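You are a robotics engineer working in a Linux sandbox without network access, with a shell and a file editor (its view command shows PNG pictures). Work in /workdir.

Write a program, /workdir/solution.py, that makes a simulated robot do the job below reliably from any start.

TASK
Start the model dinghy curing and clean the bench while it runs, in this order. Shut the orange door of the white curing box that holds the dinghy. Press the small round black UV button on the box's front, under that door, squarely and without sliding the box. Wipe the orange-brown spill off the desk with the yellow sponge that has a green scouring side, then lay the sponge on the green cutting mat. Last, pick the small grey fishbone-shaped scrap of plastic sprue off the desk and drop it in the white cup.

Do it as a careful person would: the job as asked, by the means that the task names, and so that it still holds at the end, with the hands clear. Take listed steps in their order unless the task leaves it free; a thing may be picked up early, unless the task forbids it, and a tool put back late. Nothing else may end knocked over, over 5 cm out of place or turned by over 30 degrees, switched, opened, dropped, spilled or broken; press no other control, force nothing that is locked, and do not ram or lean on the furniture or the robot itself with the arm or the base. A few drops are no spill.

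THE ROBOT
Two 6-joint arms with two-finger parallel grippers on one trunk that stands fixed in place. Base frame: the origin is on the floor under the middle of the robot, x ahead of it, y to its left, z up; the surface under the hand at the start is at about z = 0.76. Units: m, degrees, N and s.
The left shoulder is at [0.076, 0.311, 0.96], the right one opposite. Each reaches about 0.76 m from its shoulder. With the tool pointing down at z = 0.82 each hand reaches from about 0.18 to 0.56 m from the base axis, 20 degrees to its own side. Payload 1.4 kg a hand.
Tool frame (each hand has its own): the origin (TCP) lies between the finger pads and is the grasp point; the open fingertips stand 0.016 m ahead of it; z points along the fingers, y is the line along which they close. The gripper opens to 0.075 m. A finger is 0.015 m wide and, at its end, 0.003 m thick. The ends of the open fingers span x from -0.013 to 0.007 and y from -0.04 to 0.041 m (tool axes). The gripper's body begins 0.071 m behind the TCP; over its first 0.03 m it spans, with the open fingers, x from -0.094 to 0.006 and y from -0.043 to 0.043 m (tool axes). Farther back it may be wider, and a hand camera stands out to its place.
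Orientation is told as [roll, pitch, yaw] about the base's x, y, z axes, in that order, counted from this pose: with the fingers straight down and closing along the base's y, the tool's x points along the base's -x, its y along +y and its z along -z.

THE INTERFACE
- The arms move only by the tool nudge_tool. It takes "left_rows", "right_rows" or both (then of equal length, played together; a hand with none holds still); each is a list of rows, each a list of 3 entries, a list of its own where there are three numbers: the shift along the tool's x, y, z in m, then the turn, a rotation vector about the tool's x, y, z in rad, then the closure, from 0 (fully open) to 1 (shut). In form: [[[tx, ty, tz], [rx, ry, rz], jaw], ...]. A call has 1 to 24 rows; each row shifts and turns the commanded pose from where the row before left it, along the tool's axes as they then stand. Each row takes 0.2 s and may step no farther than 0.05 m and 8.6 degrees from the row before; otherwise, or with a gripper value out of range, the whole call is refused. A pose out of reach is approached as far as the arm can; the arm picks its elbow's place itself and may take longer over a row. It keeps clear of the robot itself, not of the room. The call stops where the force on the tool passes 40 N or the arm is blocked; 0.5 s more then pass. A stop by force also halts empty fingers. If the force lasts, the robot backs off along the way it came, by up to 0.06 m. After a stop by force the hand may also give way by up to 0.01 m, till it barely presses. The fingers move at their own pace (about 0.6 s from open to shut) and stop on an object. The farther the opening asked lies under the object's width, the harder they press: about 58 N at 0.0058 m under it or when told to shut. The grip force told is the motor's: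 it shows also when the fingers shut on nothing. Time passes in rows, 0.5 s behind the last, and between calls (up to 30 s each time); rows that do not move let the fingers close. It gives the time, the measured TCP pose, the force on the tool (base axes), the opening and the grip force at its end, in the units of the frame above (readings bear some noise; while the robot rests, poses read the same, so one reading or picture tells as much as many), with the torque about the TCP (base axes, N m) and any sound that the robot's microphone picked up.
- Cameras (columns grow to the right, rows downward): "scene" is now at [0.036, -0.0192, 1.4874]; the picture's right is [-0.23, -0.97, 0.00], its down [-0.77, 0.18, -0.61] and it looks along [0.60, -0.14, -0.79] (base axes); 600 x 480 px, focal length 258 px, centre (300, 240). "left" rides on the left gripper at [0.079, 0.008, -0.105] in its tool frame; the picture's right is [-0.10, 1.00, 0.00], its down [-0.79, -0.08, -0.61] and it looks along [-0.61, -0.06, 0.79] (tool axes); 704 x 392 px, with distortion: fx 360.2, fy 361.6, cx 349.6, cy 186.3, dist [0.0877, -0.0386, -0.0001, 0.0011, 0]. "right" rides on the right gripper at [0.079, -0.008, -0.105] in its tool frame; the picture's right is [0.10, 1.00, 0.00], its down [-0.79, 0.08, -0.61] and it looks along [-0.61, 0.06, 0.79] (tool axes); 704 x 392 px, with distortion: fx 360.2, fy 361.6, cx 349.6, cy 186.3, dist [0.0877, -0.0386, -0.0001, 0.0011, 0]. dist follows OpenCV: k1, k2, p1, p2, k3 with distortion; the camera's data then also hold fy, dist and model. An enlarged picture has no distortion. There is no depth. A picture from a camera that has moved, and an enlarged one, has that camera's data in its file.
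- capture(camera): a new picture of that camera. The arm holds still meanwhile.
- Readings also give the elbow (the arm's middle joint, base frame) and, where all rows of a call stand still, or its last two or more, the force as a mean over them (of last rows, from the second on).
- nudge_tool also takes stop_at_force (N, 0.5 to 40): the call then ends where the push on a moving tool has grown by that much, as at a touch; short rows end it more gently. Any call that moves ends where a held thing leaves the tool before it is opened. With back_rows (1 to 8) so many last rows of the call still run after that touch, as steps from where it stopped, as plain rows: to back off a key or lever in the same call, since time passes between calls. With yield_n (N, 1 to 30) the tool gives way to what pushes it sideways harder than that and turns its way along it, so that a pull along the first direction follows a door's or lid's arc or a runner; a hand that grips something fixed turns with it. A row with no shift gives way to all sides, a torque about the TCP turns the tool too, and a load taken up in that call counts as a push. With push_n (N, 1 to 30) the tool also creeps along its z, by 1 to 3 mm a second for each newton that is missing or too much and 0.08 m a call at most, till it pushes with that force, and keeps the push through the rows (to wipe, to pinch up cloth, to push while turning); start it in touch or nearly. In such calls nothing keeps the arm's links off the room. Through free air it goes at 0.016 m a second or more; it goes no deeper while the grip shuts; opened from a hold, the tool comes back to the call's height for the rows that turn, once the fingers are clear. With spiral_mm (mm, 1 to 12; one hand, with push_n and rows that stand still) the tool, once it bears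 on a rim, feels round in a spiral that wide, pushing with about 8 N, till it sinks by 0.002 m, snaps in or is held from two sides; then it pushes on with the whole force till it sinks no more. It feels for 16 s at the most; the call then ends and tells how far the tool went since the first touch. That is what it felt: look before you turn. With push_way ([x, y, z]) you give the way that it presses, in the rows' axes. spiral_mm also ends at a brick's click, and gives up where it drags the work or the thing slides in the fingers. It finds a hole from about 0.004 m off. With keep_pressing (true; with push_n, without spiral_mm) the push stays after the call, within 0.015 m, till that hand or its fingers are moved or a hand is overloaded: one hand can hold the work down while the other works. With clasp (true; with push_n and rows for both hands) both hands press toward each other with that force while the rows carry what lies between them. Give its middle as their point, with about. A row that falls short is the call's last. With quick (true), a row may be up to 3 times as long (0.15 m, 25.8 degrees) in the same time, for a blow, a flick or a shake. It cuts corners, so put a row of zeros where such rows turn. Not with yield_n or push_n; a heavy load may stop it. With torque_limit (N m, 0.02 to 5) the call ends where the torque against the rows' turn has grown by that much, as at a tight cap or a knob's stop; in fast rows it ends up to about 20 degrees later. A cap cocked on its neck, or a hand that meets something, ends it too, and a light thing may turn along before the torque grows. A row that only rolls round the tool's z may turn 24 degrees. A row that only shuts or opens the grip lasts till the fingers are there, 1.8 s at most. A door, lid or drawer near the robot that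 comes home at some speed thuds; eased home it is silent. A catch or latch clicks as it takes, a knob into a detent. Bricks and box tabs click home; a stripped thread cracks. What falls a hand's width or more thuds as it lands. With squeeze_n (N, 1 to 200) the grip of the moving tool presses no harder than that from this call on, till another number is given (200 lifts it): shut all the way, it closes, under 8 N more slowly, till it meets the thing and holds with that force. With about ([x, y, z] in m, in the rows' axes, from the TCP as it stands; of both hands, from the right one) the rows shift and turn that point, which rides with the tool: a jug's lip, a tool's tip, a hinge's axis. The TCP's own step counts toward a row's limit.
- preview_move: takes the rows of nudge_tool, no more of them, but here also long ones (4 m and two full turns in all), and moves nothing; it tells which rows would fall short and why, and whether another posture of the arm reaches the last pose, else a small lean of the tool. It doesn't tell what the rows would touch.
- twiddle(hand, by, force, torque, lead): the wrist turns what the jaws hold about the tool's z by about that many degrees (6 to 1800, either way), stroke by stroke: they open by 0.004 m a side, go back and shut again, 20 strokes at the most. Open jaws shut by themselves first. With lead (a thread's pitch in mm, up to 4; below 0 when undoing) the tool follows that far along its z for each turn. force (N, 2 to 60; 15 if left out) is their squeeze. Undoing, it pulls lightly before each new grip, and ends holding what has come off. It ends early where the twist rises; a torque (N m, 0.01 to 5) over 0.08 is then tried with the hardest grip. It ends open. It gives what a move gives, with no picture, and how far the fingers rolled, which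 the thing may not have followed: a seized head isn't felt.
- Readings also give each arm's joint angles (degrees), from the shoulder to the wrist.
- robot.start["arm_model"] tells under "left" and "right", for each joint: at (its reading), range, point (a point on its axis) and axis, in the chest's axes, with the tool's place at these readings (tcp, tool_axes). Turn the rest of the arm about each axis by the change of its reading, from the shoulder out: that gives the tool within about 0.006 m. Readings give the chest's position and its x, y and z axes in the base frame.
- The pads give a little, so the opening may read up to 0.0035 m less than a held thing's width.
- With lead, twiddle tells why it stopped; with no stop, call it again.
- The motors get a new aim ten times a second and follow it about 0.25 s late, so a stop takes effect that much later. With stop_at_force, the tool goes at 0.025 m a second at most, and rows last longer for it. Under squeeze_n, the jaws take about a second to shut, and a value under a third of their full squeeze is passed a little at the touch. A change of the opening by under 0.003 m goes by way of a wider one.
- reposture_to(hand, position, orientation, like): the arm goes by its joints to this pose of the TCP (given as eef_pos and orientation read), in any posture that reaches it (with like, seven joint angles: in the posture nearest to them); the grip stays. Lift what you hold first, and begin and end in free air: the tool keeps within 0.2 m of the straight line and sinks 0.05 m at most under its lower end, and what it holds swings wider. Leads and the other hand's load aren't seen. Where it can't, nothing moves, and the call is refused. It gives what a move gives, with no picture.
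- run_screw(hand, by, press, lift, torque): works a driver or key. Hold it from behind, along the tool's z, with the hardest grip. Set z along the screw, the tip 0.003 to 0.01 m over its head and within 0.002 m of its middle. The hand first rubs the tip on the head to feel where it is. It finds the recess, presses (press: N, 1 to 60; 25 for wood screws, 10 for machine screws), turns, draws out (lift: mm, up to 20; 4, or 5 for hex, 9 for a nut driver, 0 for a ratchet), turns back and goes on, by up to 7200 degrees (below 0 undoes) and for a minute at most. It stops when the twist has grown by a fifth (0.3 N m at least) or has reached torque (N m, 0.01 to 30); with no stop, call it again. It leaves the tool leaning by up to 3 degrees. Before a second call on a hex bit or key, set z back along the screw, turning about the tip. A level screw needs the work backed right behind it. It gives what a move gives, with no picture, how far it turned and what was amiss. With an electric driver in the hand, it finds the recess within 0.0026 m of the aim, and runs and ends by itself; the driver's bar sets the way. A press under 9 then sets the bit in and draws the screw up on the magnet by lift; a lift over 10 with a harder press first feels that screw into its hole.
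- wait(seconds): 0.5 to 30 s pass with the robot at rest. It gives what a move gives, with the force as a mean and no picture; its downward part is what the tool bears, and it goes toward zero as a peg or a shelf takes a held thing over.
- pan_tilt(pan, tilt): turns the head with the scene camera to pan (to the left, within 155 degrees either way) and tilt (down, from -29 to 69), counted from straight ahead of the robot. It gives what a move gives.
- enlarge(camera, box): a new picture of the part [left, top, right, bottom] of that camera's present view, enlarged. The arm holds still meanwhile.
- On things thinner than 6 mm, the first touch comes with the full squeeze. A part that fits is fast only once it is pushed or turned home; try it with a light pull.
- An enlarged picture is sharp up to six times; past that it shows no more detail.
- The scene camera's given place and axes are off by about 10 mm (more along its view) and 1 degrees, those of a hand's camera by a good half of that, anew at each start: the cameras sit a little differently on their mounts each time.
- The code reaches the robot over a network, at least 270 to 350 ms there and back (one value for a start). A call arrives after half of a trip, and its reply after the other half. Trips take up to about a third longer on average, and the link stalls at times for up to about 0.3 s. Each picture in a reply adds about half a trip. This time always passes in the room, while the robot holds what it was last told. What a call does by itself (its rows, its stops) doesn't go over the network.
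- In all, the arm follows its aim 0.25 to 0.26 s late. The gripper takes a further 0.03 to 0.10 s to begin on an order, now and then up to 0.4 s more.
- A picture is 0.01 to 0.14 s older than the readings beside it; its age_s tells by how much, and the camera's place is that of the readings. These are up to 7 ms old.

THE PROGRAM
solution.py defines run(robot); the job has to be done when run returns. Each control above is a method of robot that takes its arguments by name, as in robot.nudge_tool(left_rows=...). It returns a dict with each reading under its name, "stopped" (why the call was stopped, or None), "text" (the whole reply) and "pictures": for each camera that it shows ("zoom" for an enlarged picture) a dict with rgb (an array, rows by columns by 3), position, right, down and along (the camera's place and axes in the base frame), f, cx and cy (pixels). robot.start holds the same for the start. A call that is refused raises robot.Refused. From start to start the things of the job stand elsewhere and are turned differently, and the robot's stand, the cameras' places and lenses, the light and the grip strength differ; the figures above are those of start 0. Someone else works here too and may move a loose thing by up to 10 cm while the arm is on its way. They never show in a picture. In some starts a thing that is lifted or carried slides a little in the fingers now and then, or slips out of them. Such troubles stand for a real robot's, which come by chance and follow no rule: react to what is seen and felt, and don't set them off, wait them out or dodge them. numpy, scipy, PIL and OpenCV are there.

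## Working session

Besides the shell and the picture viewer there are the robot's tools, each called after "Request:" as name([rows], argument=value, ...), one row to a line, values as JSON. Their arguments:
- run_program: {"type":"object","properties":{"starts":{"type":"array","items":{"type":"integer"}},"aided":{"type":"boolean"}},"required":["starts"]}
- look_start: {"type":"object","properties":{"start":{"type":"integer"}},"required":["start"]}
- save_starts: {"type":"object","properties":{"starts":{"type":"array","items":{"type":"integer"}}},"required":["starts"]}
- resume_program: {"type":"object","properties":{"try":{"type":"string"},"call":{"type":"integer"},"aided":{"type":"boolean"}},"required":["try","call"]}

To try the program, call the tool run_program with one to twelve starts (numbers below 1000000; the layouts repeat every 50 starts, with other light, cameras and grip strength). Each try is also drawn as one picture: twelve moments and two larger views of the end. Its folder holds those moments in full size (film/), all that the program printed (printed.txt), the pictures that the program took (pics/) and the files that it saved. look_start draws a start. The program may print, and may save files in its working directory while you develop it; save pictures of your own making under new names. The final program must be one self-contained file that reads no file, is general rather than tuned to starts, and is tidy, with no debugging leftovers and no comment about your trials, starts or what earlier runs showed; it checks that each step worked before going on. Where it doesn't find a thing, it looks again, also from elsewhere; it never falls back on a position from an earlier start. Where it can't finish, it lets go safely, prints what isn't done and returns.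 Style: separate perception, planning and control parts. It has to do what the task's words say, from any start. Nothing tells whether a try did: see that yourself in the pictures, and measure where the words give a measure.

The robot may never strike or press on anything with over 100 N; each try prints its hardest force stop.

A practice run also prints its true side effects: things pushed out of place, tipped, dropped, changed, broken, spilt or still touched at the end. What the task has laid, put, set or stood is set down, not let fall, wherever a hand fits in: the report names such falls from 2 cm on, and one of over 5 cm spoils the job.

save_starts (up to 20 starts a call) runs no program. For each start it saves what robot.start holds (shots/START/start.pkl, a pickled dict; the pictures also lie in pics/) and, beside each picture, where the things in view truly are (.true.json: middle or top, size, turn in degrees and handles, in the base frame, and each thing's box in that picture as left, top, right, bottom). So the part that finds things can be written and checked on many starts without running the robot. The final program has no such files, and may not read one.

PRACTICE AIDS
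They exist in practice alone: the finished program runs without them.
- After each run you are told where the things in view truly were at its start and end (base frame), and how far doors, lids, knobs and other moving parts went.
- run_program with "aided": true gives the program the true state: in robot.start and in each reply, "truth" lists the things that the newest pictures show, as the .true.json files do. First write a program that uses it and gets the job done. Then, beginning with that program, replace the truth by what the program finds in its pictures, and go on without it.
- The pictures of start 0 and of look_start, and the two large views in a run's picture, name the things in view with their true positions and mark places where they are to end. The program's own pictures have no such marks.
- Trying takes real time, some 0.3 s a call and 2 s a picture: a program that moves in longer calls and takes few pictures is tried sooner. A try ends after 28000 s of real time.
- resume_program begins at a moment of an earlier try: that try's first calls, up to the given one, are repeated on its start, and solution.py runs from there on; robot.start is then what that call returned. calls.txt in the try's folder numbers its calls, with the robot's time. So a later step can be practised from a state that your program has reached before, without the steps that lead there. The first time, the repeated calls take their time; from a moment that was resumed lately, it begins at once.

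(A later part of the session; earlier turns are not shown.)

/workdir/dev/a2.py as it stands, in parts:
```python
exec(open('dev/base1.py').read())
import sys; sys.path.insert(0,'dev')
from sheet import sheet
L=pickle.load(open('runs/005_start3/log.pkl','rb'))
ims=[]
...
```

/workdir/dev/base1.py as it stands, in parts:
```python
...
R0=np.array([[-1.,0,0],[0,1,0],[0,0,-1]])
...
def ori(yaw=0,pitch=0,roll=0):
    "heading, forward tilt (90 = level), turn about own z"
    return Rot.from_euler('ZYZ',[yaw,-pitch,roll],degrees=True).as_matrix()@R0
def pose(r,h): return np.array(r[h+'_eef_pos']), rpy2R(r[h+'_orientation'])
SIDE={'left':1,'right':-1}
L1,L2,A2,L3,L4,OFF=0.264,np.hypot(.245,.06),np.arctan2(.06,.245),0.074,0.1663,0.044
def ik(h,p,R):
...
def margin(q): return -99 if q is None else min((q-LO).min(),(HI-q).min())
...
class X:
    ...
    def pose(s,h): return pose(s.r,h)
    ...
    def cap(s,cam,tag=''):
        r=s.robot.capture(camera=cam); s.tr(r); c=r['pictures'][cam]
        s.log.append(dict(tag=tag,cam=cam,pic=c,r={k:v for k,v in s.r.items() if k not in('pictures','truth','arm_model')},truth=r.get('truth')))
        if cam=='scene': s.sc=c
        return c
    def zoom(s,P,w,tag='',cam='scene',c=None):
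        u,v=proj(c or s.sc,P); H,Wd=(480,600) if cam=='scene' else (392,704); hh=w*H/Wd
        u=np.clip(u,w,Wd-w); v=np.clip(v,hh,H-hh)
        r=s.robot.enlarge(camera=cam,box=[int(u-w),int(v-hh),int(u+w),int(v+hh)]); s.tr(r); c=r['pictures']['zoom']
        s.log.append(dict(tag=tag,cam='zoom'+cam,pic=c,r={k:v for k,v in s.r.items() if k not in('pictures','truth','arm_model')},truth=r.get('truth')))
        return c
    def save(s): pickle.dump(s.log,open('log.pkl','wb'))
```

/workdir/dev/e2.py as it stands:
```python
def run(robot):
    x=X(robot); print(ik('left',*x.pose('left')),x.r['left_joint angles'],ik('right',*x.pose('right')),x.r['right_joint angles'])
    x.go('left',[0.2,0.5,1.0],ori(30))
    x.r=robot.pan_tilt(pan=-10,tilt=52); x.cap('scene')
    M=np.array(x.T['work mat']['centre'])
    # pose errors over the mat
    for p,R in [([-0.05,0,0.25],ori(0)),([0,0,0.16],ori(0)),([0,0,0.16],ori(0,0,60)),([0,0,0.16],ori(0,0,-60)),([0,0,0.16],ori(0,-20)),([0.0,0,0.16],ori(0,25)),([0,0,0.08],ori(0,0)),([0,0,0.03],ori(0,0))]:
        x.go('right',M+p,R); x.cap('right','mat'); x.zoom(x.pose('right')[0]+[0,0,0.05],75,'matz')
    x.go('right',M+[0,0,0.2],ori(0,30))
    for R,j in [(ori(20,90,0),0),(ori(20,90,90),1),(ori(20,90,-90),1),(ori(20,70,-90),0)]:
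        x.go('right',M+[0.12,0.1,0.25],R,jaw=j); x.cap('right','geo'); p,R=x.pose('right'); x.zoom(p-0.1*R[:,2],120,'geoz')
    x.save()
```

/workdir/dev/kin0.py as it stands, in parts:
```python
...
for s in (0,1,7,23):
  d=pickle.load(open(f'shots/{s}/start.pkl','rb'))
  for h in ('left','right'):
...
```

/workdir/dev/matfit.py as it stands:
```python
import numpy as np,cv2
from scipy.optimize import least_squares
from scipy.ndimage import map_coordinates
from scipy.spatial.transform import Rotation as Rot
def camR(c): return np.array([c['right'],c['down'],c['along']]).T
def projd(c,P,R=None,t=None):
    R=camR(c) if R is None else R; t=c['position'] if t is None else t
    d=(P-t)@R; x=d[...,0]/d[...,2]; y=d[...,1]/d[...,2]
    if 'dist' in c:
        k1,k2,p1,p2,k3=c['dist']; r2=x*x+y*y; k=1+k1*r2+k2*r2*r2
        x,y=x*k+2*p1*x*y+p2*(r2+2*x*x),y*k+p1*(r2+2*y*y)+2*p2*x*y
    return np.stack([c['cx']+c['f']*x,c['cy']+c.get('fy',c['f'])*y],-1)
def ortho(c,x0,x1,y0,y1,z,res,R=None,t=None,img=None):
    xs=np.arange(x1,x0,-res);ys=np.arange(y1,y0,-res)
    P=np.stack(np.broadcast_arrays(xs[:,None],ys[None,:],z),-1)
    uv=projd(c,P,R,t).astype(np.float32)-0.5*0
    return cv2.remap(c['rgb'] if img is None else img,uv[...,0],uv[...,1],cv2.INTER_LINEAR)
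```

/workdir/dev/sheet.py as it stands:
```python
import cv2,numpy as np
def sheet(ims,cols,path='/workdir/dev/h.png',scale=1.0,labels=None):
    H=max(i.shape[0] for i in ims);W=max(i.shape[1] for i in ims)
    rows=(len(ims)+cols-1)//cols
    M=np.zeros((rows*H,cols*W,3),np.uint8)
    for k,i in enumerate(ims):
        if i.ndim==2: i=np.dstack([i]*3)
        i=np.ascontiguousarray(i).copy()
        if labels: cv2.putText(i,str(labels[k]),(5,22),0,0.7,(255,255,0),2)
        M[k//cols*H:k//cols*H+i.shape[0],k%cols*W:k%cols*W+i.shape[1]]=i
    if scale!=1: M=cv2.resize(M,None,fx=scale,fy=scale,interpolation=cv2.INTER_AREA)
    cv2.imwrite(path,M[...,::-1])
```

View /workdir/dev/h.png

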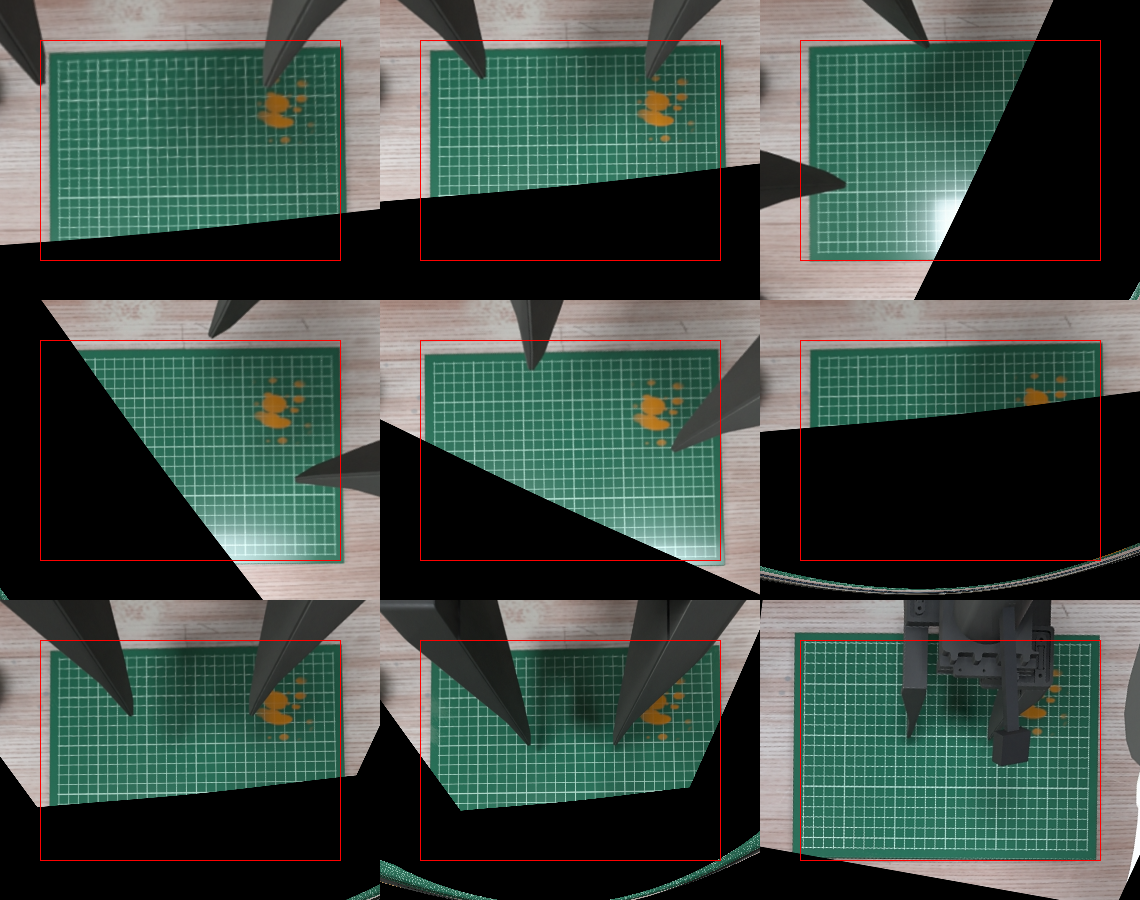

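```bash
cd /workdir; cat >> dev/matfit.py <<'E'
def backp(c,uv,z,R,t):
    K=np.array([[c['f'],0,c['cx']],[0,c.get('fy',c['f']),c['cy']],[0,0,1]])
    n=cv2.undistortPoints(np.asarray(uv,float).reshape(-1,1,2),K,np.array(c.get('dist',np.zeros(5)),float)).reshape(-1,2)
    d=np.c_[n,np.ones(len(n))]@R.T
    return t+d*((z-t[2])/d[:,2])[:,None]
def matfit(c,M,dbg=False):
    R,t=camR(c),np.array(c['position'],float)
    rgb=c['rgb'].astype(np.float32); H,W=rgb.shape[:2]
    green=cv2.GaussianBlur((rgb[...,1]-rgb[...,0])/(rgb.sum(-1)+30),(0,0),1.0)
    lum=rgb[...,0]
    def samp(img,P):
        uv=projd(c,P,R,t)-0.5
        d=(P-t)@R
        v=map_coordinates(img,[uv[...,1],uv[...,0]],order=1,cval=np.nan)
        v[(d[...,2]<0.01)|(np.hypot(d[...,0],d[...,1])>1.3*d[...,2])]=np.nan
        return v
    def solve(obs,ax,val,sc):
        nonlocal R,t
        uv=projd(c,obs,R,t); Rr,tr=camR(c),np.array(c['position'])
        def f(x):
            Q=backp(c,uv,M[2],Rot.from_rotvec(x[:3]).as_matrix()@Rr,tr+x[3:])
            return np.r_[(Q[np.arange(len(Q)),ax]-val)/sc,x[:3]/0.1,x[3:]/0.03]
        s=least_squares(f,np.r_[Rot.from_matrix(R@Rr.T).as_rotvec(),t-tr],loss='soft_l1',x_scale=0.01)
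        R=Rot.from_rotvec(s.x[:3]).as_matrix()@Rr;t=tr+s.x[3:]
        return np.median(abs(s.fun[:-6]))*sc
    half=[.11,.15]
    for rng in (0.03,0.008):
        obs=[];ax=[];val=[]
        s=np.arange(-rng,rng,0.0005)
        for a in (0,1):
            for sg in (-1,1):
                for w in np.arange(-half[1-a]+.02,half[1-a]-.019,0.005):
                    P=np.tile(M,(len(s),1));P[:,a]+=sg*(half[a]+s);P[:,1-a]+=w
                    g=samp(green,P); l=samp(lum,P)
                    d=g[:-6]-g[6:]; d=np.where((g[6:]<0.01)&(l[6:]>90),d,0); d=np.nan_to_num(d)
                    if d.max()>0.12: obs.append(P[d.argmax()+3]);ax.append(a);val.append(M[a]+sg*half[a])
        if len(obs)<10: return None
        solve(np.array(obs),np.array(ax),np.array(val),0.001)
    for rng,lim in ((0.004,0.04),(0.004,0.08),(0.003,1),(0.002,1)):
        obs=[];ax=[];val=[]
        s=np.arange(-rng,rng+1e-6,0.00025)
        for a in (0,1):
            for u in np.arange(-half[a]+.02,half[a]-.019,0.01):
                for w in np.arange(-half[1-a]+.015,half[1-a]-.014,0.02):
                    if min(half[a]-abs(u),half[1-a]-abs(w))>lim: continue
                    P=np.tile(M,(len(s),1));P[:,a]+=u+s;P[:,1-a]+=w
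                    l=samp(lum,P); g=samp(green,P)
                    if np.isnan(l).any() or g.min()<0.04 or l.max()-l.min()<25: continue
                    ww=np.clip(l-(l.max()+l.min())/2,0,None)
                    obs.append((P*ww[:,None]).sum(0)/ww.sum());ax.append(a);val.append(M[a]+u)
        if len(obs)<20: return None
        e=solve(np.array(obs),np.array(ax),np.array(val),0.0003)
    return R,t,e,len(obs)
E
cat > dev/a3.py <<'E'
exec(open('dev/base1.py').read())
import sys; sys.path.insert(0,'dev')
from sheet import sheet
from matfit import *
L=pickle.load(open('runs/005_start3/log.pkl','rb'))
M=np.array([0.45,-0.23,0.763])
def rep(c,M,p=None,Rt=None):
    o=matfit(c,M)
    if o is None: print('fail'); return
    R,t,e,n=o; dR=R@camR(c).T
    s='res %.2f n %d  rot'%(e*1e3,n),np.degrees(Rot.from_matrix(dR).as_rotvec()).round(1),'cam',((t-c['position'])*1e3).round(1)
    if p is not None: s+=('tcp',((t+dR@(p-c['position'])-p)*1e3).round(1))
    print(*s)
for e in L:
    if e['tag']=='mat': print(e['r']['right_orientation'],end=' '); rep(e['pic'],M,*pose(e['r'],'right'))
rep(L[16]['pic'],M)
for s in range(16):
    d=pickle.load(open(f'shots/{s}/start.pkl','rb'))
    T={t['name']:t for t in json.load(open(f'shots/{s}/pics/000_scene.true.json'))['things']}
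    M=np.array(T['work mat']['centre']);M[2]=.763
    print(s,end=' ');rep(d['pictures']['right'],M,*pose(d,'right'))
E
python3 dev/a3.py
```

```text
[0.2, -0.5, -0.3] res 1.80 n 127  rot [-0.  0. -0.] cam [-0. -0. -0.] tcp [-0.  0.  0.]
[-0.1, 0.4, 0.2] res 1.78 n 84  rot [-0. -0. -0.] cam [ 0. -0. -0.] tcp [-0. -0.  0.]
[0.5, 0.4, 59.5] res 1.47 n 115  rot [ 0. -0. -0.] cam [ 0. -0.  0.] tcp [-0. -0.  0.]
[0.2, 0.0, -58.9] res 1.84 n 39  rot [0. 0. 0.] cam [-0.  0. -0.] tcp [-0.  0.  0.]
[-2.1, 8.5, -30.7] res 1.52 n 249  rot [0. 0. 0.] cam [-0.  0. -0.] tcp [-0.  0.  0.]
[0.8, -23.8, -0.3] res 1.67 n 30  rot [-0. -0.  0.] cam [ 0. -0.  0.] tcp [ 0. -0. -0.]
[-0.6, -1.3, 0.0] res 1.78 n 99  rot [-0. -0.  0.] cam [ 0. -0. -0.] tcp [-0.  0.  0.]
[0.0, -0.2, 0.3] res 1.72 n 101  rot [-0. -0.  0.] cam [ 0.  0. -0.] tcp [-0. -0. -0.]
res 1.30 n 179  rot [-0.  0. -0.] cam [-0. -0. -0.]
0 res 1.29 n 255  rot [-0. -0.  0.] cam [0. 0. 0.] tcp [-0.  0.  0.]
1 res 1.44 n 209  rot [ 0. -0.  0.] cam [ 0. -0.  0.] tcp [ 0. -0. -0.]
2 res 1.49 n 211  rot [ 0. -0.  0.] cam [0. 0. 0.] tcp [ 0.  0. -0.]
3 res 1.43 n 148  rot [ 0.  0. -0.] cam [-0.  0. -0.] tcp [-0. -0. -0.]
4 res 1.44 n 220  rot [ 0.  0. -0.] cam [-0.  0. -0.] tcp [ 0. -0. -0.]
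5 res 1.50 n 179  rot [-0. -0. -0.] cam [ 0. -0.  0.] tcp [ 0. -0. -0.]
6 fail
7 res 1.35 n 195  rot [-0. -0.  0.] cam [-0. -0.  0.] tcp [ 0.  0. -0.]
8 res 1.42 n 159  rot [-0. -0. -0.] cam [ 0. -0.  0.] tcp [ 0. -0. -0.]
9 res 1.27 n 176  rot [-0. -0. -0.] cam [ 0. -0.  0.] tcp [ 0.  0. -0.]
10 res 1.37 n 258  rot [-0.  0.  0.] cam [-0. -0. -0.] tcp [-0. -0.  0.]
11 res 1.51 n 212  rot [-0. -0. -0.] cam [ 0. -0.  0.] tcp [-0.  0.  0.]
12 fail
13 res 1.23 n 230  rot [-0.  0. -0.] cam [-0. -0.  0.] tcp [-0. -0.  0.]
14 res 1.34 n 188  rot [ 0. -0.  0.] cam [ 0.  0. -0.] tcp [ 0. -0.  0.]
15 res 1.41 n 216  rot [ 0.  0. -0.] cam [-0. -0. -0.] tcp [0. 0. 0.]
```

```bash
cd /workdir; python3 - <<'E'
s=open('dev/matfit.py').read()
s=s.replace("""        s=least_squares(f,np.r_[Rot.from_matrix(R@Rr.T).as_rotvec(),t-tr],loss='soft_l1',x_scale=0.01)
""","""        x0=np.r_[Rot.from_matrix(R@Rr.T).as_rotvec(),t-tr]
        s=least_squares(lambda x:f(x+x0),np.zeros(6),loss='soft_l1',x_scale=0.01); s.x+=x0
""")
open('dev/matfit.py','w').write(s)
E
python3 dev/a3.py
```

```text
[0.2, -0.5, -0.3] res 0.11 n 403  rot [ 0.7 -1.  -0.7] cam [-1.8  4.2  1.1] tcp [0.1 4.4 2.7]
[-0.1, 0.4, 0.2] res 0.07 n 321  rot [ 0.7 -1.  -0.6] cam [-1.5  4.2  1.3] tcp [0.4 4.5 2.8]
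[0.5, 0.4, 59.5] res 0.05 n 308  rot [ 1.1 -0.8 -0.9] cam [-4.4 -0.9 -0.2] tcp [-1.7  0.6  1.8]
[0.2, 0.0, -58.9] res 0.04 n 322  rot [ 0.4 -0.7 -0.5] cam [2.1 3.3 3.1] tcp [2.8 3.6 3.3]
[-2.1, 8.5, -30.7] res 0.04 n 375  rot [ 0.3 -1.3 -0.9] cam [1.8 2.2 1.3] tcp [3.9 1.9 2.4]
[0.8, -23.8, -0.3] res 0.07 n 142  rot [ 0.9 -0.7 -0.5] cam [-2.6  2.7  1.5] tcp [-1.7  2.7  3.1]
[-0.6, -1.3, 0.0] res 0.05 n 322  rot [ 0.7 -1.  -0.6] cam [-1.7  3.7  1. ] tcp [0.1 4.1 2.5]
[0.0, -0.2, 0.3] res 0.04 n 300  rot [ 0.6 -1.  -0.6] cam [-1.5  3.5  1.2] tcp [0.5 3.8 2.8]
res 0.10 n 447  rot [0.1 0.8 0.5] cam [ 10.6 -11.5  -5.5]
0 res 0.15 n 339  rot [ 1.4 -0.   1.6] cam [ 4.7 -6.6 -7.4] tcp [ 4.5 -1.9 -7.1]
1 res 0.19 n 351  rot [-1.1 -0.7 -3.4] cam [-0.6  5.6 -4.4] tcp [ 1.1 -1.1 -3.6]
2 res 0.16 n 383  rot [-3.3  1.   0.6] cam [ 9.9  0.4 -2.2] tcp [ 7.9 -4.9 -4. ]
3 res 0.14 n 362  rot [ 0.4 -0.6 -0.7] cam [-2.5  5.3  0.1] tcp [-1.3  5.1  1. ]
4 res 0.16 n 334  rot [ 0.6 -2.5  0.4] cam [-19.9   7.2   8.3] tcp [-15.5   8.7  11.8]
5 res 0.16 n 303  rot [ 0.6 -1.3 -3.5] cam [-0.6  6.8 -5. ] tcp [ 2.2  3.  -3.1]
6 res 0.13 n 360  rot [ 2.  -3.3 -2.1] cam [  2.9   9.4 -14.4] tcp [ 9.2 10.  -9.5]
7 res 0.12 n 360  rot [-2.4 -1.6 -3.1] cam [ 2.3  8.4 -6. ] tcp [ 5.4 -0.3 -3.9]
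8 res 0.15 n 159  rot [-3.6  3.3  1.4] cam [10.4 -6.9  2.6] tcp [  4.1 -11.9  -2.2]
9 res 0.14 n 215  rot [-2.  -1.6  1.1] cam [ 1.2  6.2 -8.5] tcp [ 3.9  4.2 -6.5]
10 res 0.13 n 418  rot [-1.5 -2.1  2.3] cam [-9.5  0.3  1.4] tcp [-6.1  0.9  4.1]
11 res 0.15 n 424  rot [-1.4 -2.   2.4] cam [  2.6  -5.3 -15. ] tcp [  5.8  -4.5 -12.5]
12 res 0.13 n 390  rot [-0.4  0.3 -4.3] cam [-3.7  5.3 -6. ] tcp [-4.  -1.4 -6.5]
13 res 0.13 n 294  rot [-2.   0.6  1.4] cam [ 4.8 -3.4 -1.9] tcp [ 3.5 -5.1 -3. ]
14 res 0.16 n 294  rot [-3.   2.8  2.4] cam [ 5.8 -3.9  9.8] tcp [ 0.3 -6.3  5.7]
15 res 0.13 n 341  rot [ 2.  -1.4 -2.1] cam [-11.3   5.8  -0.2] tcp [-8.5  6.4  2. ]
```

```bash
cd /workdir; cat >> dev/base1.py <<'E'
def fk(h,q):
    az,q2,q4,q5,ph,ps=np.radians(q); th=q2+q4+q5-np.pi
    fa=A2-q2-q4+np.pi/2
    x=0.02+L1*np.sin(q2)+L2*np.cos(fa)-L3*np.sin(th); z=L1*np.cos(q2)+L2*np.sin(fa)-L3*np.cos(th)
    R=Rot.from_euler('z',az).as_matrix()@Rot.from_euler('YXZ',[th,ph,ps]).as_matrix()@R0
    W=np.array([0.06+x*np.cos(az),0.3*SIDE[h]+x*np.sin(az),0.96+z])
    return W+L4*R[:,2]+OFF*R[:,0],R
def jrows(h,p0,R_,p1,R1,jaw):
    q0,q1=ik(h,p0,R_),ik(h,p1,R1)
    for n in range(1,80):
        P=[fk(h,q0+(q1-q0)*k/n) for k in range(n+1)]
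        rows=[[list(map(float,a[1].T@(b[0]-a[0]))),list(map(float,Rot.from_matrix(a[1].T@b[1]).as_rotvec())),float(jaw)] for a,b in zip(P,P[1:])]
        if max(np.linalg.norm(r[0]) for r in rows)<0.045 and max(np.linalg.norm(r[1]) for r in rows)<0.145: return rows
def jgo(s,h,p,R,jaw=None,tag=''):
    if jaw is not None: s.jaw[h]=jaw
    return s.rows(h,jrows(h,*s.pose(h),np.array(p,float),R,s.jaw[h]),tag+str(np.array(p)))
X.jgo=jgo
E
cat > dev/e3.py <<'E'
def run(robot):
    x=X(robot); rng=np.random.default_rng(int(x.r['left_eef_pos'][1]*1e4))
    M=np.array(x.T['work mat']['centre']); M[2]=.763
    home={'left':([0.2,0.52,1.0],ori(40)),'right':([0.2,-0.52,1.0],ori(-40))}
    x.jgo('left',*home['left'])
    for h in ('right','left'):
        n=0
        while n<14:
            p=np.array([rng.uniform(0.25,M[0]+0.08),rng.uniform(-0.4,0.0) if h=='right' else rng.uniform(-0.2,M[1]+0.3),rng.uniform(0.9,1.05)])
            R=ori(rng.uniform(-90,90),rng.uniform(-10,75),rng.uniform(-100,100))
            q=ik(h,p,R)
            if margin(q)<6: continue
            cam=p+R@[.079,0,-.105]; d=R.T@(M-cam); d/=np.linalg.norm(d)
            if d@[-.5,0,.866]<np.cos(np.radians(20)) or d[2]<0.78 or cam[2]<0.93: continue
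            if p[1]>M[1]+0.2 and p[0]>M[0]-0.1: continue
            n+=1
            x.r=robot.nudge_tool(**{h+'_rows':[[[0,0,0],[0,0,0],0]]}) if 0 else x.r
            rows=jrows(h,*x.pose(h),p,R,0)
            for i in range(0,len(rows),24): x.r=robot.nudge_tool(**{h+'_rows':rows[i:i+24]})
            x.cap(h,h)
        x.jgo(h,*home[h])
    x.r=robot.pan_tilt(pan=-10,tilt=52); x.cap('scene'); x.zoom(M,80,'matz')
    x.r=robot.pan_tilt(pan=10,tilt=55); x.cap('scene'); x.zoom(M,80,'matz')
    x.save()
E
cat dev/base1.py dev/e3.py > solution.py
```

```text
(no output)
```

Request:
run_program(starts=[4,6,8,11], aided=true)

```text
start 4: the program ran to its end; ended at 103 s after 65 calls; force stops 0; side effects: sponge was laid on the spill, not wiped over it; picture: runs/006_start4/film.png
truly, at the start (base frame, m): curing box door middle [0.566, 0.204, 0.881], turned to 50.0 degrees (shut 0.0, open 110.0); sponge middle [0.288, -0.04, 0.776]; work mat top [0.45, -0.23, 0.763], turned -90.0 degrees; scrap sprue middle [0.504, 0.249, 0.762], turned -47.0 degrees; mixing cup middle [0.604, -0.121, 0.79], turned -142.0 degrees; work mat middle [0.45, -0.23, 0.761], turned -90.0 degrees
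truly, at the end (base frame, m): curing box door middle [0.566, 0.204, 0.881], turned to 50.0 degrees (shut 0.0, open 110.0); sponge middle [0.288, -0.04, 0.776]; work mat top [0.45, -0.23, 0.763], turned -90.0 degrees; scrap sprue middle [0.504, 0.249, 0.762], turned -47.0 degrees; mixing cup middle [0.604, -0.121, 0.79], turned -142.0 degrees; spare rudder middle [0.4, -0.83, 0.762], turned -90.0 degrees
truly, parts that move: curing box door turns from 0 (shut) to 110 (open) degrees: 50 at the start, 50 to 50 on the way, 50 at the end; charger start button slides from 0 (shut) to 2 (open) mm: -0 at the start, -0 to -0 on the way, -0 at the end; parts scale tare button slides from 0 (shut) to 2 (open) mm: -0 at the start, -0 to -0 on the way, -0 at the end; curing box start button slides from 0 (shut) to 2 (open) mm: -0 at the start, -0 to -0 on the way, -0 at the end
[0.2  0.52 1.  ] l t 2.3 [0.1979, 0.5225, 1.0001] [0.4, 0.2, 39.8] F [2.8, 2.7, 0.9] gap 0.0751 0.1  
[ 0.2  -0.52  1.  ] r t 48.2 [0.1973, -0.5171, 0.9989] [-0.7, 0.4, -40.4] F [1.9, -3.3, 1.6] gap 0.075 0.1  
[0.2  0.52 1.  ] l t 97.5 [0.2046, 0.5224, 1.0] [0.3, -0.1, 39.5] F [-1.2, -1.2, -0.3] gap 0.0751 0.0

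start 6: the program ran to its end; ended at 110 s after 65 calls; force stops 0; side effects: sponge was laid on the spill, not wiped over it; picture: runs/006_start6/film.png
truly, at the start (base frame, m): curing box door middle [0.566, 0.204, 0.881], turned to 50.0 degrees (shut 0.0, open 110.0); curing box start button middle [0.648, 0.105, 0.787], slid to -0.0 (shut 0.0, open 0.002); sponge middle [0.425, -0.016, 0.776]; work mat top [0.45, -0.23, 0.763], turned -90.0 degrees; scrap sprue middle [0.326, 0.258, 0.762], turned -132.0 degrees; mixing cup middle [0.602, 0.041, 0.79], turned 104.0 degrees; work mat middle [0.45, -0.23, 0.761], turned -90.0 degrees
truly, at the end (base frame, m): curing box door middle [0.573, 0.347, 0.881], turned to 110.0 degrees (shut 0.0, open 110.0); sponge middle [0.425, -0.016, 0.776]; work mat top [0.45, -0.23, 0.763], turned -90.0 degrees; scrap sprue middle [0.326, 0.258, 0.762], turned -132.0 degrees; mixing cup middle [0.602, 0.041, 0.79], turned 104.0 degrees; spare rudder middle [0.4, -0.83, 0.762], turned -90.0 degrees
truly, parts that move: curing box door turns from 0 (shut) to 110 (open) degrees: 50 at the start, 50 to 110 on the way, 110 at the end; curing box start button slides from 0 (shut) to 2 (open) mm: -0 at the start, -0 to -0 on the way, -0 at the end; charger start button slides from 0 (shut) to 2 (open) mm: -0 at the start, -0 to -0 on the way, -0 at the end; parts scale tare button slides from 0 (shut) to 2 (open) mm: -0 at the start, -0 to -0 on the way, -0 at the end
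[0.2  0.52 1.  ] l t 2.3 [0.2003, 0.5203, 1.0001] [0.2, 0.3, 40.1] F [1.1, -0.3, 0.6] gap 0.0751 0.0  
[ 0.2  -0.52  1.  ] r t 53.9 [0.1999, -0.5179, 0.9998] [0.6, -0.7, -39.8] F [-1.8, 3.2, -2.2] gap 0.0751 0.0  
[0.2  0.52 1.  ] l t 104.2 [0.2068, 0.5198, 0.9955] [-0.5, -0.6, 39.7] F [0.9, -0.5, -0.4] gap 0.0751 0.0

start 8: the program ran to its end; ended at 108 s after 65 calls; force stops 0; side effects: sponge was laid on the spill, not wiped over it; picture: runs/006_start8/film.png
truly, at the start (base frame, m): curing box door middle [0.616, 0.254, 0.881], turned to 50.0 degrees (shut 0.0, open 110.0); sponge middle [0.427, 0.076, 0.776]; work mat top [0.5, -0.18, 0.763], turned -90.0 degrees; scrap sprue middle [0.387, 0.313, 0.762], turned -106.0 degrees; mixing cup middle [0.617, 0.124, 0.79], turned 96.0 degrees; work mat middle [0.5, -0.18, 0.761], turned -90.0 degrees
truly, at the end (base frame, m): curing box door middle [0.616, 0.254, 0.881], turned to 50.0 degrees (shut 0.0, open 110.0); sponge middle [0.427, 0.076, 0.776]; work mat top [0.5, -0.18, 0.763], turned -90.0 degrees; scrap sprue middle [0.387, 0.313, 0.762], turned -106.0 degrees; mixing cup middle [0.617, 0.124, 0.79], turned 96.0 degrees; spare rudder middle [0.45, -0.78, 0.762], turned -90.0 degrees
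truly, parts that move: curing box door turns from 0 (shut) to 110 (open) degrees: 50 at the start, 50 to 50 on the way, 50 at the end; charger start button slides from 0 (shut) to 2 (open) mm: -0 at the start, -0 to -0 on the way, -0 at the end; parts scale tare button slides from 0 (shut) to 2 (open) mm: -0 at the start, -0 to -0 on the way, -0 at the end; curing box start button slides from 0 (shut) to 2 (open) mm: -0 at the start, -0 to -0 on the way, -0 at the end
[0.2  0.52 1.  ] l t 1.8 [0.1994, 0.52, 1.0029] [0.5, -0.4, 39.5] F [0.6, 1.8, 2.1] gap 0.075 0.2  
[ 0.2  -0.52  1.  ] r t 52.1 [0.1997, -0.5233, 1.0025] [0.5, -0.4, -40.2] F [3.8, -4.2, 1.6] gap 0.075 0.1  
[0.2  0.52 1.  ] l t 103.0 [0.1946, 0.5178, 0.9968] [0.4, 0.2, 39.7] F [3.3, 1.7, 0.0] gap 0.075 0.1

start 11: the program ran to its end; ended at 112 s after 65 calls; force stops 0; side effects: sponge was laid on the spill, not wiped over it; picture: runs/006_start11/film.png
truly, at the start (base frame, m): curing box door middle [0.566, 0.154, 0.881], turned to 50.0 degrees (shut 0.0, open 110.0); curing box start button middle [0.648, 0.055, 0.787], slid to -0.0 (shut 0.0, open 0.002); sponge middle [0.424, -0.046, 0.776]; work mat top [0.45, -0.28, 0.763], turned -90.0 degrees; scrap sprue middle [0.369, 0.212, 0.762], turned -120.0 degrees; mixing cup middle [0.555, -0.082, 0.79], turned 34.0 degrees; work mat middle [0.45, -0.28, 0.761], turned -90.0 degrees
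truly, at the end (base frame, m): curing box door middle [0.566, 0.154, 0.881], turned to 50.0 degrees (shut 0.0, open 110.0); sponge middle [0.424, -0.046, 0.776]; work mat top [0.45, -0.28, 0.763], turned -90.0 degrees; scrap sprue middle [0.369, 0.212, 0.762], turned -120.0 degrees; mixing cup middle [0.555, -0.082, 0.79], turned 34.0 degrees; work mat middle [0.45, -0.28, 0.761], turned -90.0 degrees
truly, parts that move: curing box door turns from 0 (shut) to 110 (open) degrees: 50 at the start, 50 to 50 on the way, 50 at the end; curing box start button slides from 0 (shut) to 2 (open) mm: -0 at the start, -0 to -0 on the way, -0 at the end; charger start button slides from 0 (shut) to 2 (open) mm: -0 at the start, -0 to -0 on the way, -0 at the end; parts scale tare button slides from 0 (shut) to 2 (open) mm: -0 at the start, -0 to -0 on the way, -0 at the end
[0.2  0.52 1.  ] l t 1.7 [0.199, 0.5188, 1.0016] [0.4, -0.4, 39.6] F [3.1, 2.3, 2.5] gap 0.0751 0.0  
[ 0.2  -0.52  1.  ] r t 50.5 [0.1995, -0.52, 1.0041] [-0.5, 0.0, -40.4] F [0.0, 1.9, -1.8] gap 0.0749 0.1  
[0.2  0.52 1.  ] l t 106.9 [0.201, 0.5183, 0.9949] [0.7, 0.2, 40.2] F [4.0, 3.6, 3.1] gap 0.0751 0.0
```

```bash
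ls /workdir/runs
```

```text
002_start1
004_start25
005_start3
006_start11
006_start4
006_start6
006_start8
```

```bash
cd /workdir; cat > dev/a4.py <<'E'
exec(open('dev/base1.py').read())
import sys,os; sys.path.insert(0,'dev')
from matfit import *
MM={4:[.45,-.23,.763],6:[.45,-.23,.763],8:[.5,-.18,.763],11:[.45,-.28,.763]}
out={}
for s,M in MM.items():
    L=pickle.load(open(f'runs/006_start{s}/log.pkl','rb')); M=np.array(M)
    for e in L:
        if e['cam']=='scene': continue
        o=matfit(e['pic'],M)
        if o is None or o[2]>0.0004: print(s,e['cam'],'fail',o and o[2:]); continue
        c=e['pic']
        if e['cam']=='zoomscene': print(s,'scene',np.degrees(Rot.from_matrix(camR(c).T@o[0]).as_rotvec()).round(2),(camR(c).T@(o[1]-c['position'])*1e3).round(1),o[2:]); continue
        out.setdefault((s,e['cam']),[]).append(dict(R=o[0],t=o[1],Rr=camR(c),tr=c['position'],pose=pose(e['r'],e['cam']),q=e['r'][e['cam']+'_joint angles'],n=o[3],e=o[2]))
pickle.dump(out,open('dev/cal.pkl','wb'))
E
python3 dev/a4.py; cat > dev/a5.py <<'E'
exec(open('dev/base1.py').read())
from scipy.optimize import least_squares
D=pickle.load(open('dev/cal.pkl','rb'))
def grav(h,q):
    # potential gradient with rough masses
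    def U(q):
        az,q2,q4,q5,ph,ps=np.radians(q); p,R=fk(h,q); fa=A2-q2-q4+np.pi/2
        ze=L1*np.cos(q2); zw=ze+L2*np.sin(fa)
        return 9.8*(1.5*ze/2+1.0*(ze+zw)/2+0.8*zw+0.9*(p-0.12*R[:,2]-OFF*R[:,0])[2])
    return np.array([(U(q+d)-U(q-d))/np.radians(0.2) for d in np.eye(6)*0.1])
for (s,h),V in D.items():
    for v in V:
        p,R=v['pose']; v['qq']=ik(h,p,R); v['mR']=R.T@v['Rr']; v['mt']=R.T@(v['tr']-p); v['g']=grav(h,v['qq'])
    for mode in ('off','sag','sag+base'):
        def res(x,full=False):
            r=[]
            for v in V:
                dq=x[:6].copy()
                if 'sag' in mode: dq[1:5]-=x[12:16]*v['g'][1:5]
                p,R=fk(h,v['qq']+dq)
                Rc=R@v['mR']@Rot.from_rotvec(np.radians(x[6:9])).as_matrix(); tc=p+R@(v['mt']+x[9:12]/1e3)
                if 'base' in mode:
                    B=Rot.from_rotvec(np.radians([x[19],x[20],0])).as_matrix(); o=np.array([.06,.3*SIDE[h],.92]); tc=o+B@(tc-o)+x[16:19]/1e3; Rc=B@Rc
                r.append(np.r_[np.degrees(Rot.from_matrix(v['R']@Rc.T).as_rotvec())/0.2,(v['t']-tc)*1e3])
            if full: return np.array(r)
            return np.r_[np.ravel(r),x[:6]/3,x[6:9]/0.5,x[9:12]/4,x[12:16]/1,x[16:19]/5,x[19:]/1]
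        o=least_squares(res,np.zeros(21),loss='soft_l1'); r=res(o.x,True)
        print(s,h[0],mode.ljust(8),len(V),'rms deg %.2f mm %.2f'%(np.sqrt((r[:,:3]**2).mean())*.2,np.sqrt((r[:,3:]**2).mean())),'dq',o.x[:6].round(1),'cam',o.x[6:12].round(1),'k',o.x[12:16].round(2),o.x[16:].round(1) if 'base' in mode else '')
E
python3 dev/a5.py
```

```text
4 right fail (np.float64(0.0011130047484867456), 258)
4 right fail (np.float64(0.0010810514532040016), 150)
4 right fail (np.float64(0.0010954678816993413), 175)
4 left fail None
4 left fail None
4 left fail (np.float64(0.0009934405353142495), 137)
4 left fail (np.float64(0.0007404609004429962), 51)
4 left fail (np.float64(0.0007990674055189385), 47)
4 left fail (np.float64(0.0008592463957987627), 42)
4 scene [ 0.13 -0.17  0.02] [-1.2  7.1 39.1] (np.float64(0.0001206682771541373), 526)
4 scene [ 0.13 -0.14 -0.  ] [-1.2  7.  39.4] (np.float64(0.00012704683716055487), 525)
6 left fail (np.float64(0.0012203150009517105), 227)
6 left fail (np.float64(0.0007172118689352801), 153)
6 left fail (np.float64(0.0007714310711311457), 187)
6 scene [0.8  0.2  0.86] [-3.1  8.3  2.4] (np.float64(8.233478252955839e-05), 524)
6 scene [0.8  0.2  0.86] [-3.   8.5  2.2] (np.float64(0.00010232414449365401), 524)
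8 right fail (np.float64(0.0008237188029117105), 228)
8 right fail (np.float64(0.0008466443250189776), 194)
8 right fail (np.float64(0.0010396521851759877), 177)
8 right fail (np.float64(0.0005496650326072272), 233)
8 right fail (np.float64(0.0006947598521923892), 268)
8 right fail (np.float64(0.0012218022139089124), 184)
8 right fail (np.float64(0.0009715871492434747), 164)
8 left fail (np.float64(0.0011715973598848128), 263)
8 left fail (np.float64(0.0012471613039718443), 251)
8 left fail (np.float64(0.00042269204066125443), 245)
8 left fail (np.float64(0.0011601715552967407), 217)
8 left fail (np.float64(0.0011641870801417376), 197)
8 left fail (np.float64(0.0011468338534451339), 191)
8 left fail (np.float64(0.00045670378693779545), 139)
8 left fail (np.float64(0.0012327700176675283), 296)
8 left fail (np.float64(0.0012090711436321677), 299)
8 left fail (np.float64(0.0012615797318427102), 261)
8 left fail (np.float64(0.0012167509887581751), 267)
8 scene [ 1.17 -0.24 -0.33] [ 9.2 -3.4 -9.4] (np.float64(0.00013734039615384552), 525)
8 scene [ 1.16 -0.3  -0.31] [10.5 -3.7 -9.9] (np.float64(0.00012637237227119957), 525)
11 right fail (np.float64(0.0004162812109829856), 162)
11 right fail (np.float64(0.0012720955398099199), 212)
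11 right fail (np.float64(0.0012665911092098194), 254)
11 right fail (np.float64(0.0006064006340134043), 335)
11 right fail (np.float64(0.0005052196098291745), 350)
11 right fail (np.float64(0.0008005160828812308), 367)
11 left fail (np.float64(0.0006195674419577634), 206)
11 left fail (np.float64(0.0012712800189590423), 216)
11 left fail (np.float64(0.0005951006755113841), 123)
11 left fail (np.float64(0.0004781209542571857), 144)
11 left fail (np.float64(0.0013499923881852838), 255)
11 scene [ 0.98 -1.    0.35] [ 8.5  6.6 -1.4] (np.float64(0.00010300651556743867), 521)
11 scene [ 0.93 -0.93  0.33] [ 7.8  6.5 -0.9] (np.float64(0.00012856351738838034), 525)
4 r off      11 rms deg 0.13 mm 2.38 dq [ 0.6 -1.7  2.4 -3.2 -0.8 -0.2] cam [ -0.   -0.1  -0.2  14.3   3.2 -18.5] k [0. 0. 0. 0.] 
4 r sag      11 rms deg 0.13 mm 2.26 dq [ 0.6 -2.3  3.9 -3.3 -0.7 -0.3] cam [ -0.   -0.1  -0.2  14.3   3.1 -17.8] k [ 0.1  -0.27  0.87 -0.02] 
4 r sag+base 11 rms deg 0.09 mm 1.74 dq [ 0.1 -0.  -0.7 -2.1 -0.6  0.2] cam [ -0.   -0.1  -0.2  12.4   2.6 -13.1] k [0.03 0.07 0.4  0.58] [-10.2   0.8  -0.7   0.   -0.4]
4 l off      8 rms deg 0.40 mm 2.26 dq [-0.6 -1.3  2.3 -3.1 -0.2  2.8] cam [-0.   0.5  0.4 -0.1 -2.2  3.2] k [0. 0. 0. 0.] 
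4 l sag      8 rms deg 0.35 mm 2.01 dq [-0.4 -3.9  0.8 -2.8 -0.3  2.7] cam [-0.1  0.5  0.4 -1.4 -3.8  8.3] k [0.18 0.32 0.87 0.71] 
4 l sag+base 8 rms deg 0.29 mm 1.27 dq [ 1.3 -0.3 -1.1 -2.2 -1.7  1.6] cam [-0.2  0.5  0.4 -1.6 -3.3  4.7] k [0.06 0.28 0.42 0.68] [-10.2  -1.4  -3.   -0.2  -1.2]
6 r off      14 rms deg 0.10 mm 3.62 dq [ 0.3 -2.2  4.1 -5.3 -1.1 -2.3] cam [ 0.   0.3  0.3 -8.7  0.3  0.1] k [0. 0. 0. 0.] 
6 r sag      14 rms deg 0.17 mm 2.86 dq [ 0.4 -3.5 12.3 -5.  -1.2 -2.4] cam [ 0.   0.4  0.4 -8.6 -0.2  3. ] k [ 0.16 -1.59  2.74  0.16] 
6 r sag+base 14 rms deg 0.08 mm 1.97 dq [ 0.5 -0.3  1.2 -3.5 -1.3 -2.4] cam [  0.1   0.2   0.3 -11.6  -0.2   6.9] k [ 0.03 -0.17  0.27  0.48] [-12.8  -1.1  -1.1   0.2  -0.2]
6 l off      11 rms deg 0.56 mm 4.16 dq [-0.3 -0.3  0.8 -0.4  0.8  1.7] cam [ 0.4 -0.3 -0.4  1.6  2.2 -5.2] k [0. 0. 0. 0.] 
6 l sag      11 rms deg 0.59 mm 4.03 dq [-0.3 -1.1 -0.8 -0.3  0.8  1.7] cam [ 0.4 -0.3 -0.4  1.6  1.8 -4.7] k [ 0.07  0.27 -0.08 -0.02] 
6 l sag+base 11 rms deg 0.54 mm 3.59 dq [-0.3 -0.3 -1.5  0.3  0.1  2.2] cam [ 0.5 -0.3 -0.5  1.3  1.9 -1.8] k [ 0.04  0.22 -0.03  0.  ] [-0.4  4.7  0.2  0.4 -0.8]
8 r off      7 rms deg 0.35 mm 3.39 dq [-0.7  2.9 -2.3  4.3  0.2  2. ] cam [-0.   0.1 -0.1 -4.2  3.3  1.3] k [0. 0. 0. 0.] 
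8 r sag      7 rms deg 0.43 mm 3.14 dq [-0.7  4.1 -1.8  4.5  0.1  2. ] cam [-0.2  0.1 -0.1 -4.   3.4  1.3] k [-0.17 -0.1  -0.08  0.09] 
8 r sag+base 7 rms deg 0.23 mm 1.23 dq [ 0.1 -0.1  0.   3.1  0.3  1.1] cam [ 0.1 -0.  -0.2  0.4  3.7 -1.2] k [0.06 0.42 0.55 0.8 ] [22.5 -1.5  0.4  0.2 -1.2]
8 l off      3 rms deg 0.08 mm 4.25 dq [-0.7  0.9  1.  -1.1  1.1 -1.9] cam [-0.2 -0.1 -0.1 -4.5  2.5 -2.7] k [0. 0. 0. 0.] 
8 l sag      3 rms deg 0.09 mm 4.23 dq [-0.7 -0.1  0.1 -1.   1.1 -1.9] cam [-0.2 -0.1 -0.1 -4.6  2.7 -2.8] k [ 0.09  0.13 -0.13  0.28] 
8 l sag+base 3 rms deg 0.07 mm 3.86 dq [-0.8  0.8  0.2 -1.2  2.  -2.1] cam [-0.1 -0.1 -0.  -4.7  0.1 -3. ] k [ 0.04  0.04 -0.23  0.12] [-2.7  3.4  0.8 -0.2  0.8]
11 r off      8 rms deg 0.21 mm 2.49 dq [ 1.1 -0.6  1.1 -1.3 -1.7  1.5] cam [ 0.1 -0.4 -0.1 -3.8 -5.   8.3] k [0. 0. 0. 0.] 
11 r sag      8 rms deg 0.16 mm 2.20 dq [ 1.  -1.   1.5 -1.4 -1.7  1.6] cam [ 0.1 -0.3 -0.1 -3.6 -4.8  8.6] k [ 0.05 -0.08  1.39 -0.22] 
11 r sag+base 8 rms deg 0.09 mm 1.81 dq [ 0.5 -0.6  0.3 -0.9 -1.8  2. ] cam [ 0.1 -0.3 -0.1 -4.1 -5.6  9.4] k [0.05 0.05 1.15 0.55] [-0.9  4.2 -1.9  0.1 -0.4]
11 l off      9 rms deg 0.26 mm 3.99 dq [ 0.2  0.2 -0.2  1.3  0.8 -0.4] cam [ 0.5  0.5  0.6  1.5 -2.8 -7.7] k [0. 0. 0. 0.] 
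11 l sag      9 rms deg 0.23 mm 3.95 dq [ 0.1 -0.5  0.3  0.9  0.8 -0.4] cam [ 0.5  0.5  0.6  1.3 -2.6 -7.1] k [ 0.05 -0.07  0.82 -0.46] 
11 l sag+base 9 rms deg 0.24 mm 3.58 dq [-0.2 -0.6  0.7  0.3  0.6  0.1] cam [ 0.4  0.4  0.4  1.2 -1.5 -7. ] k [ 0.04  0.07  0.47 -0.27] [ 4.  -0.4  3.2  0.4 -0.5]
```

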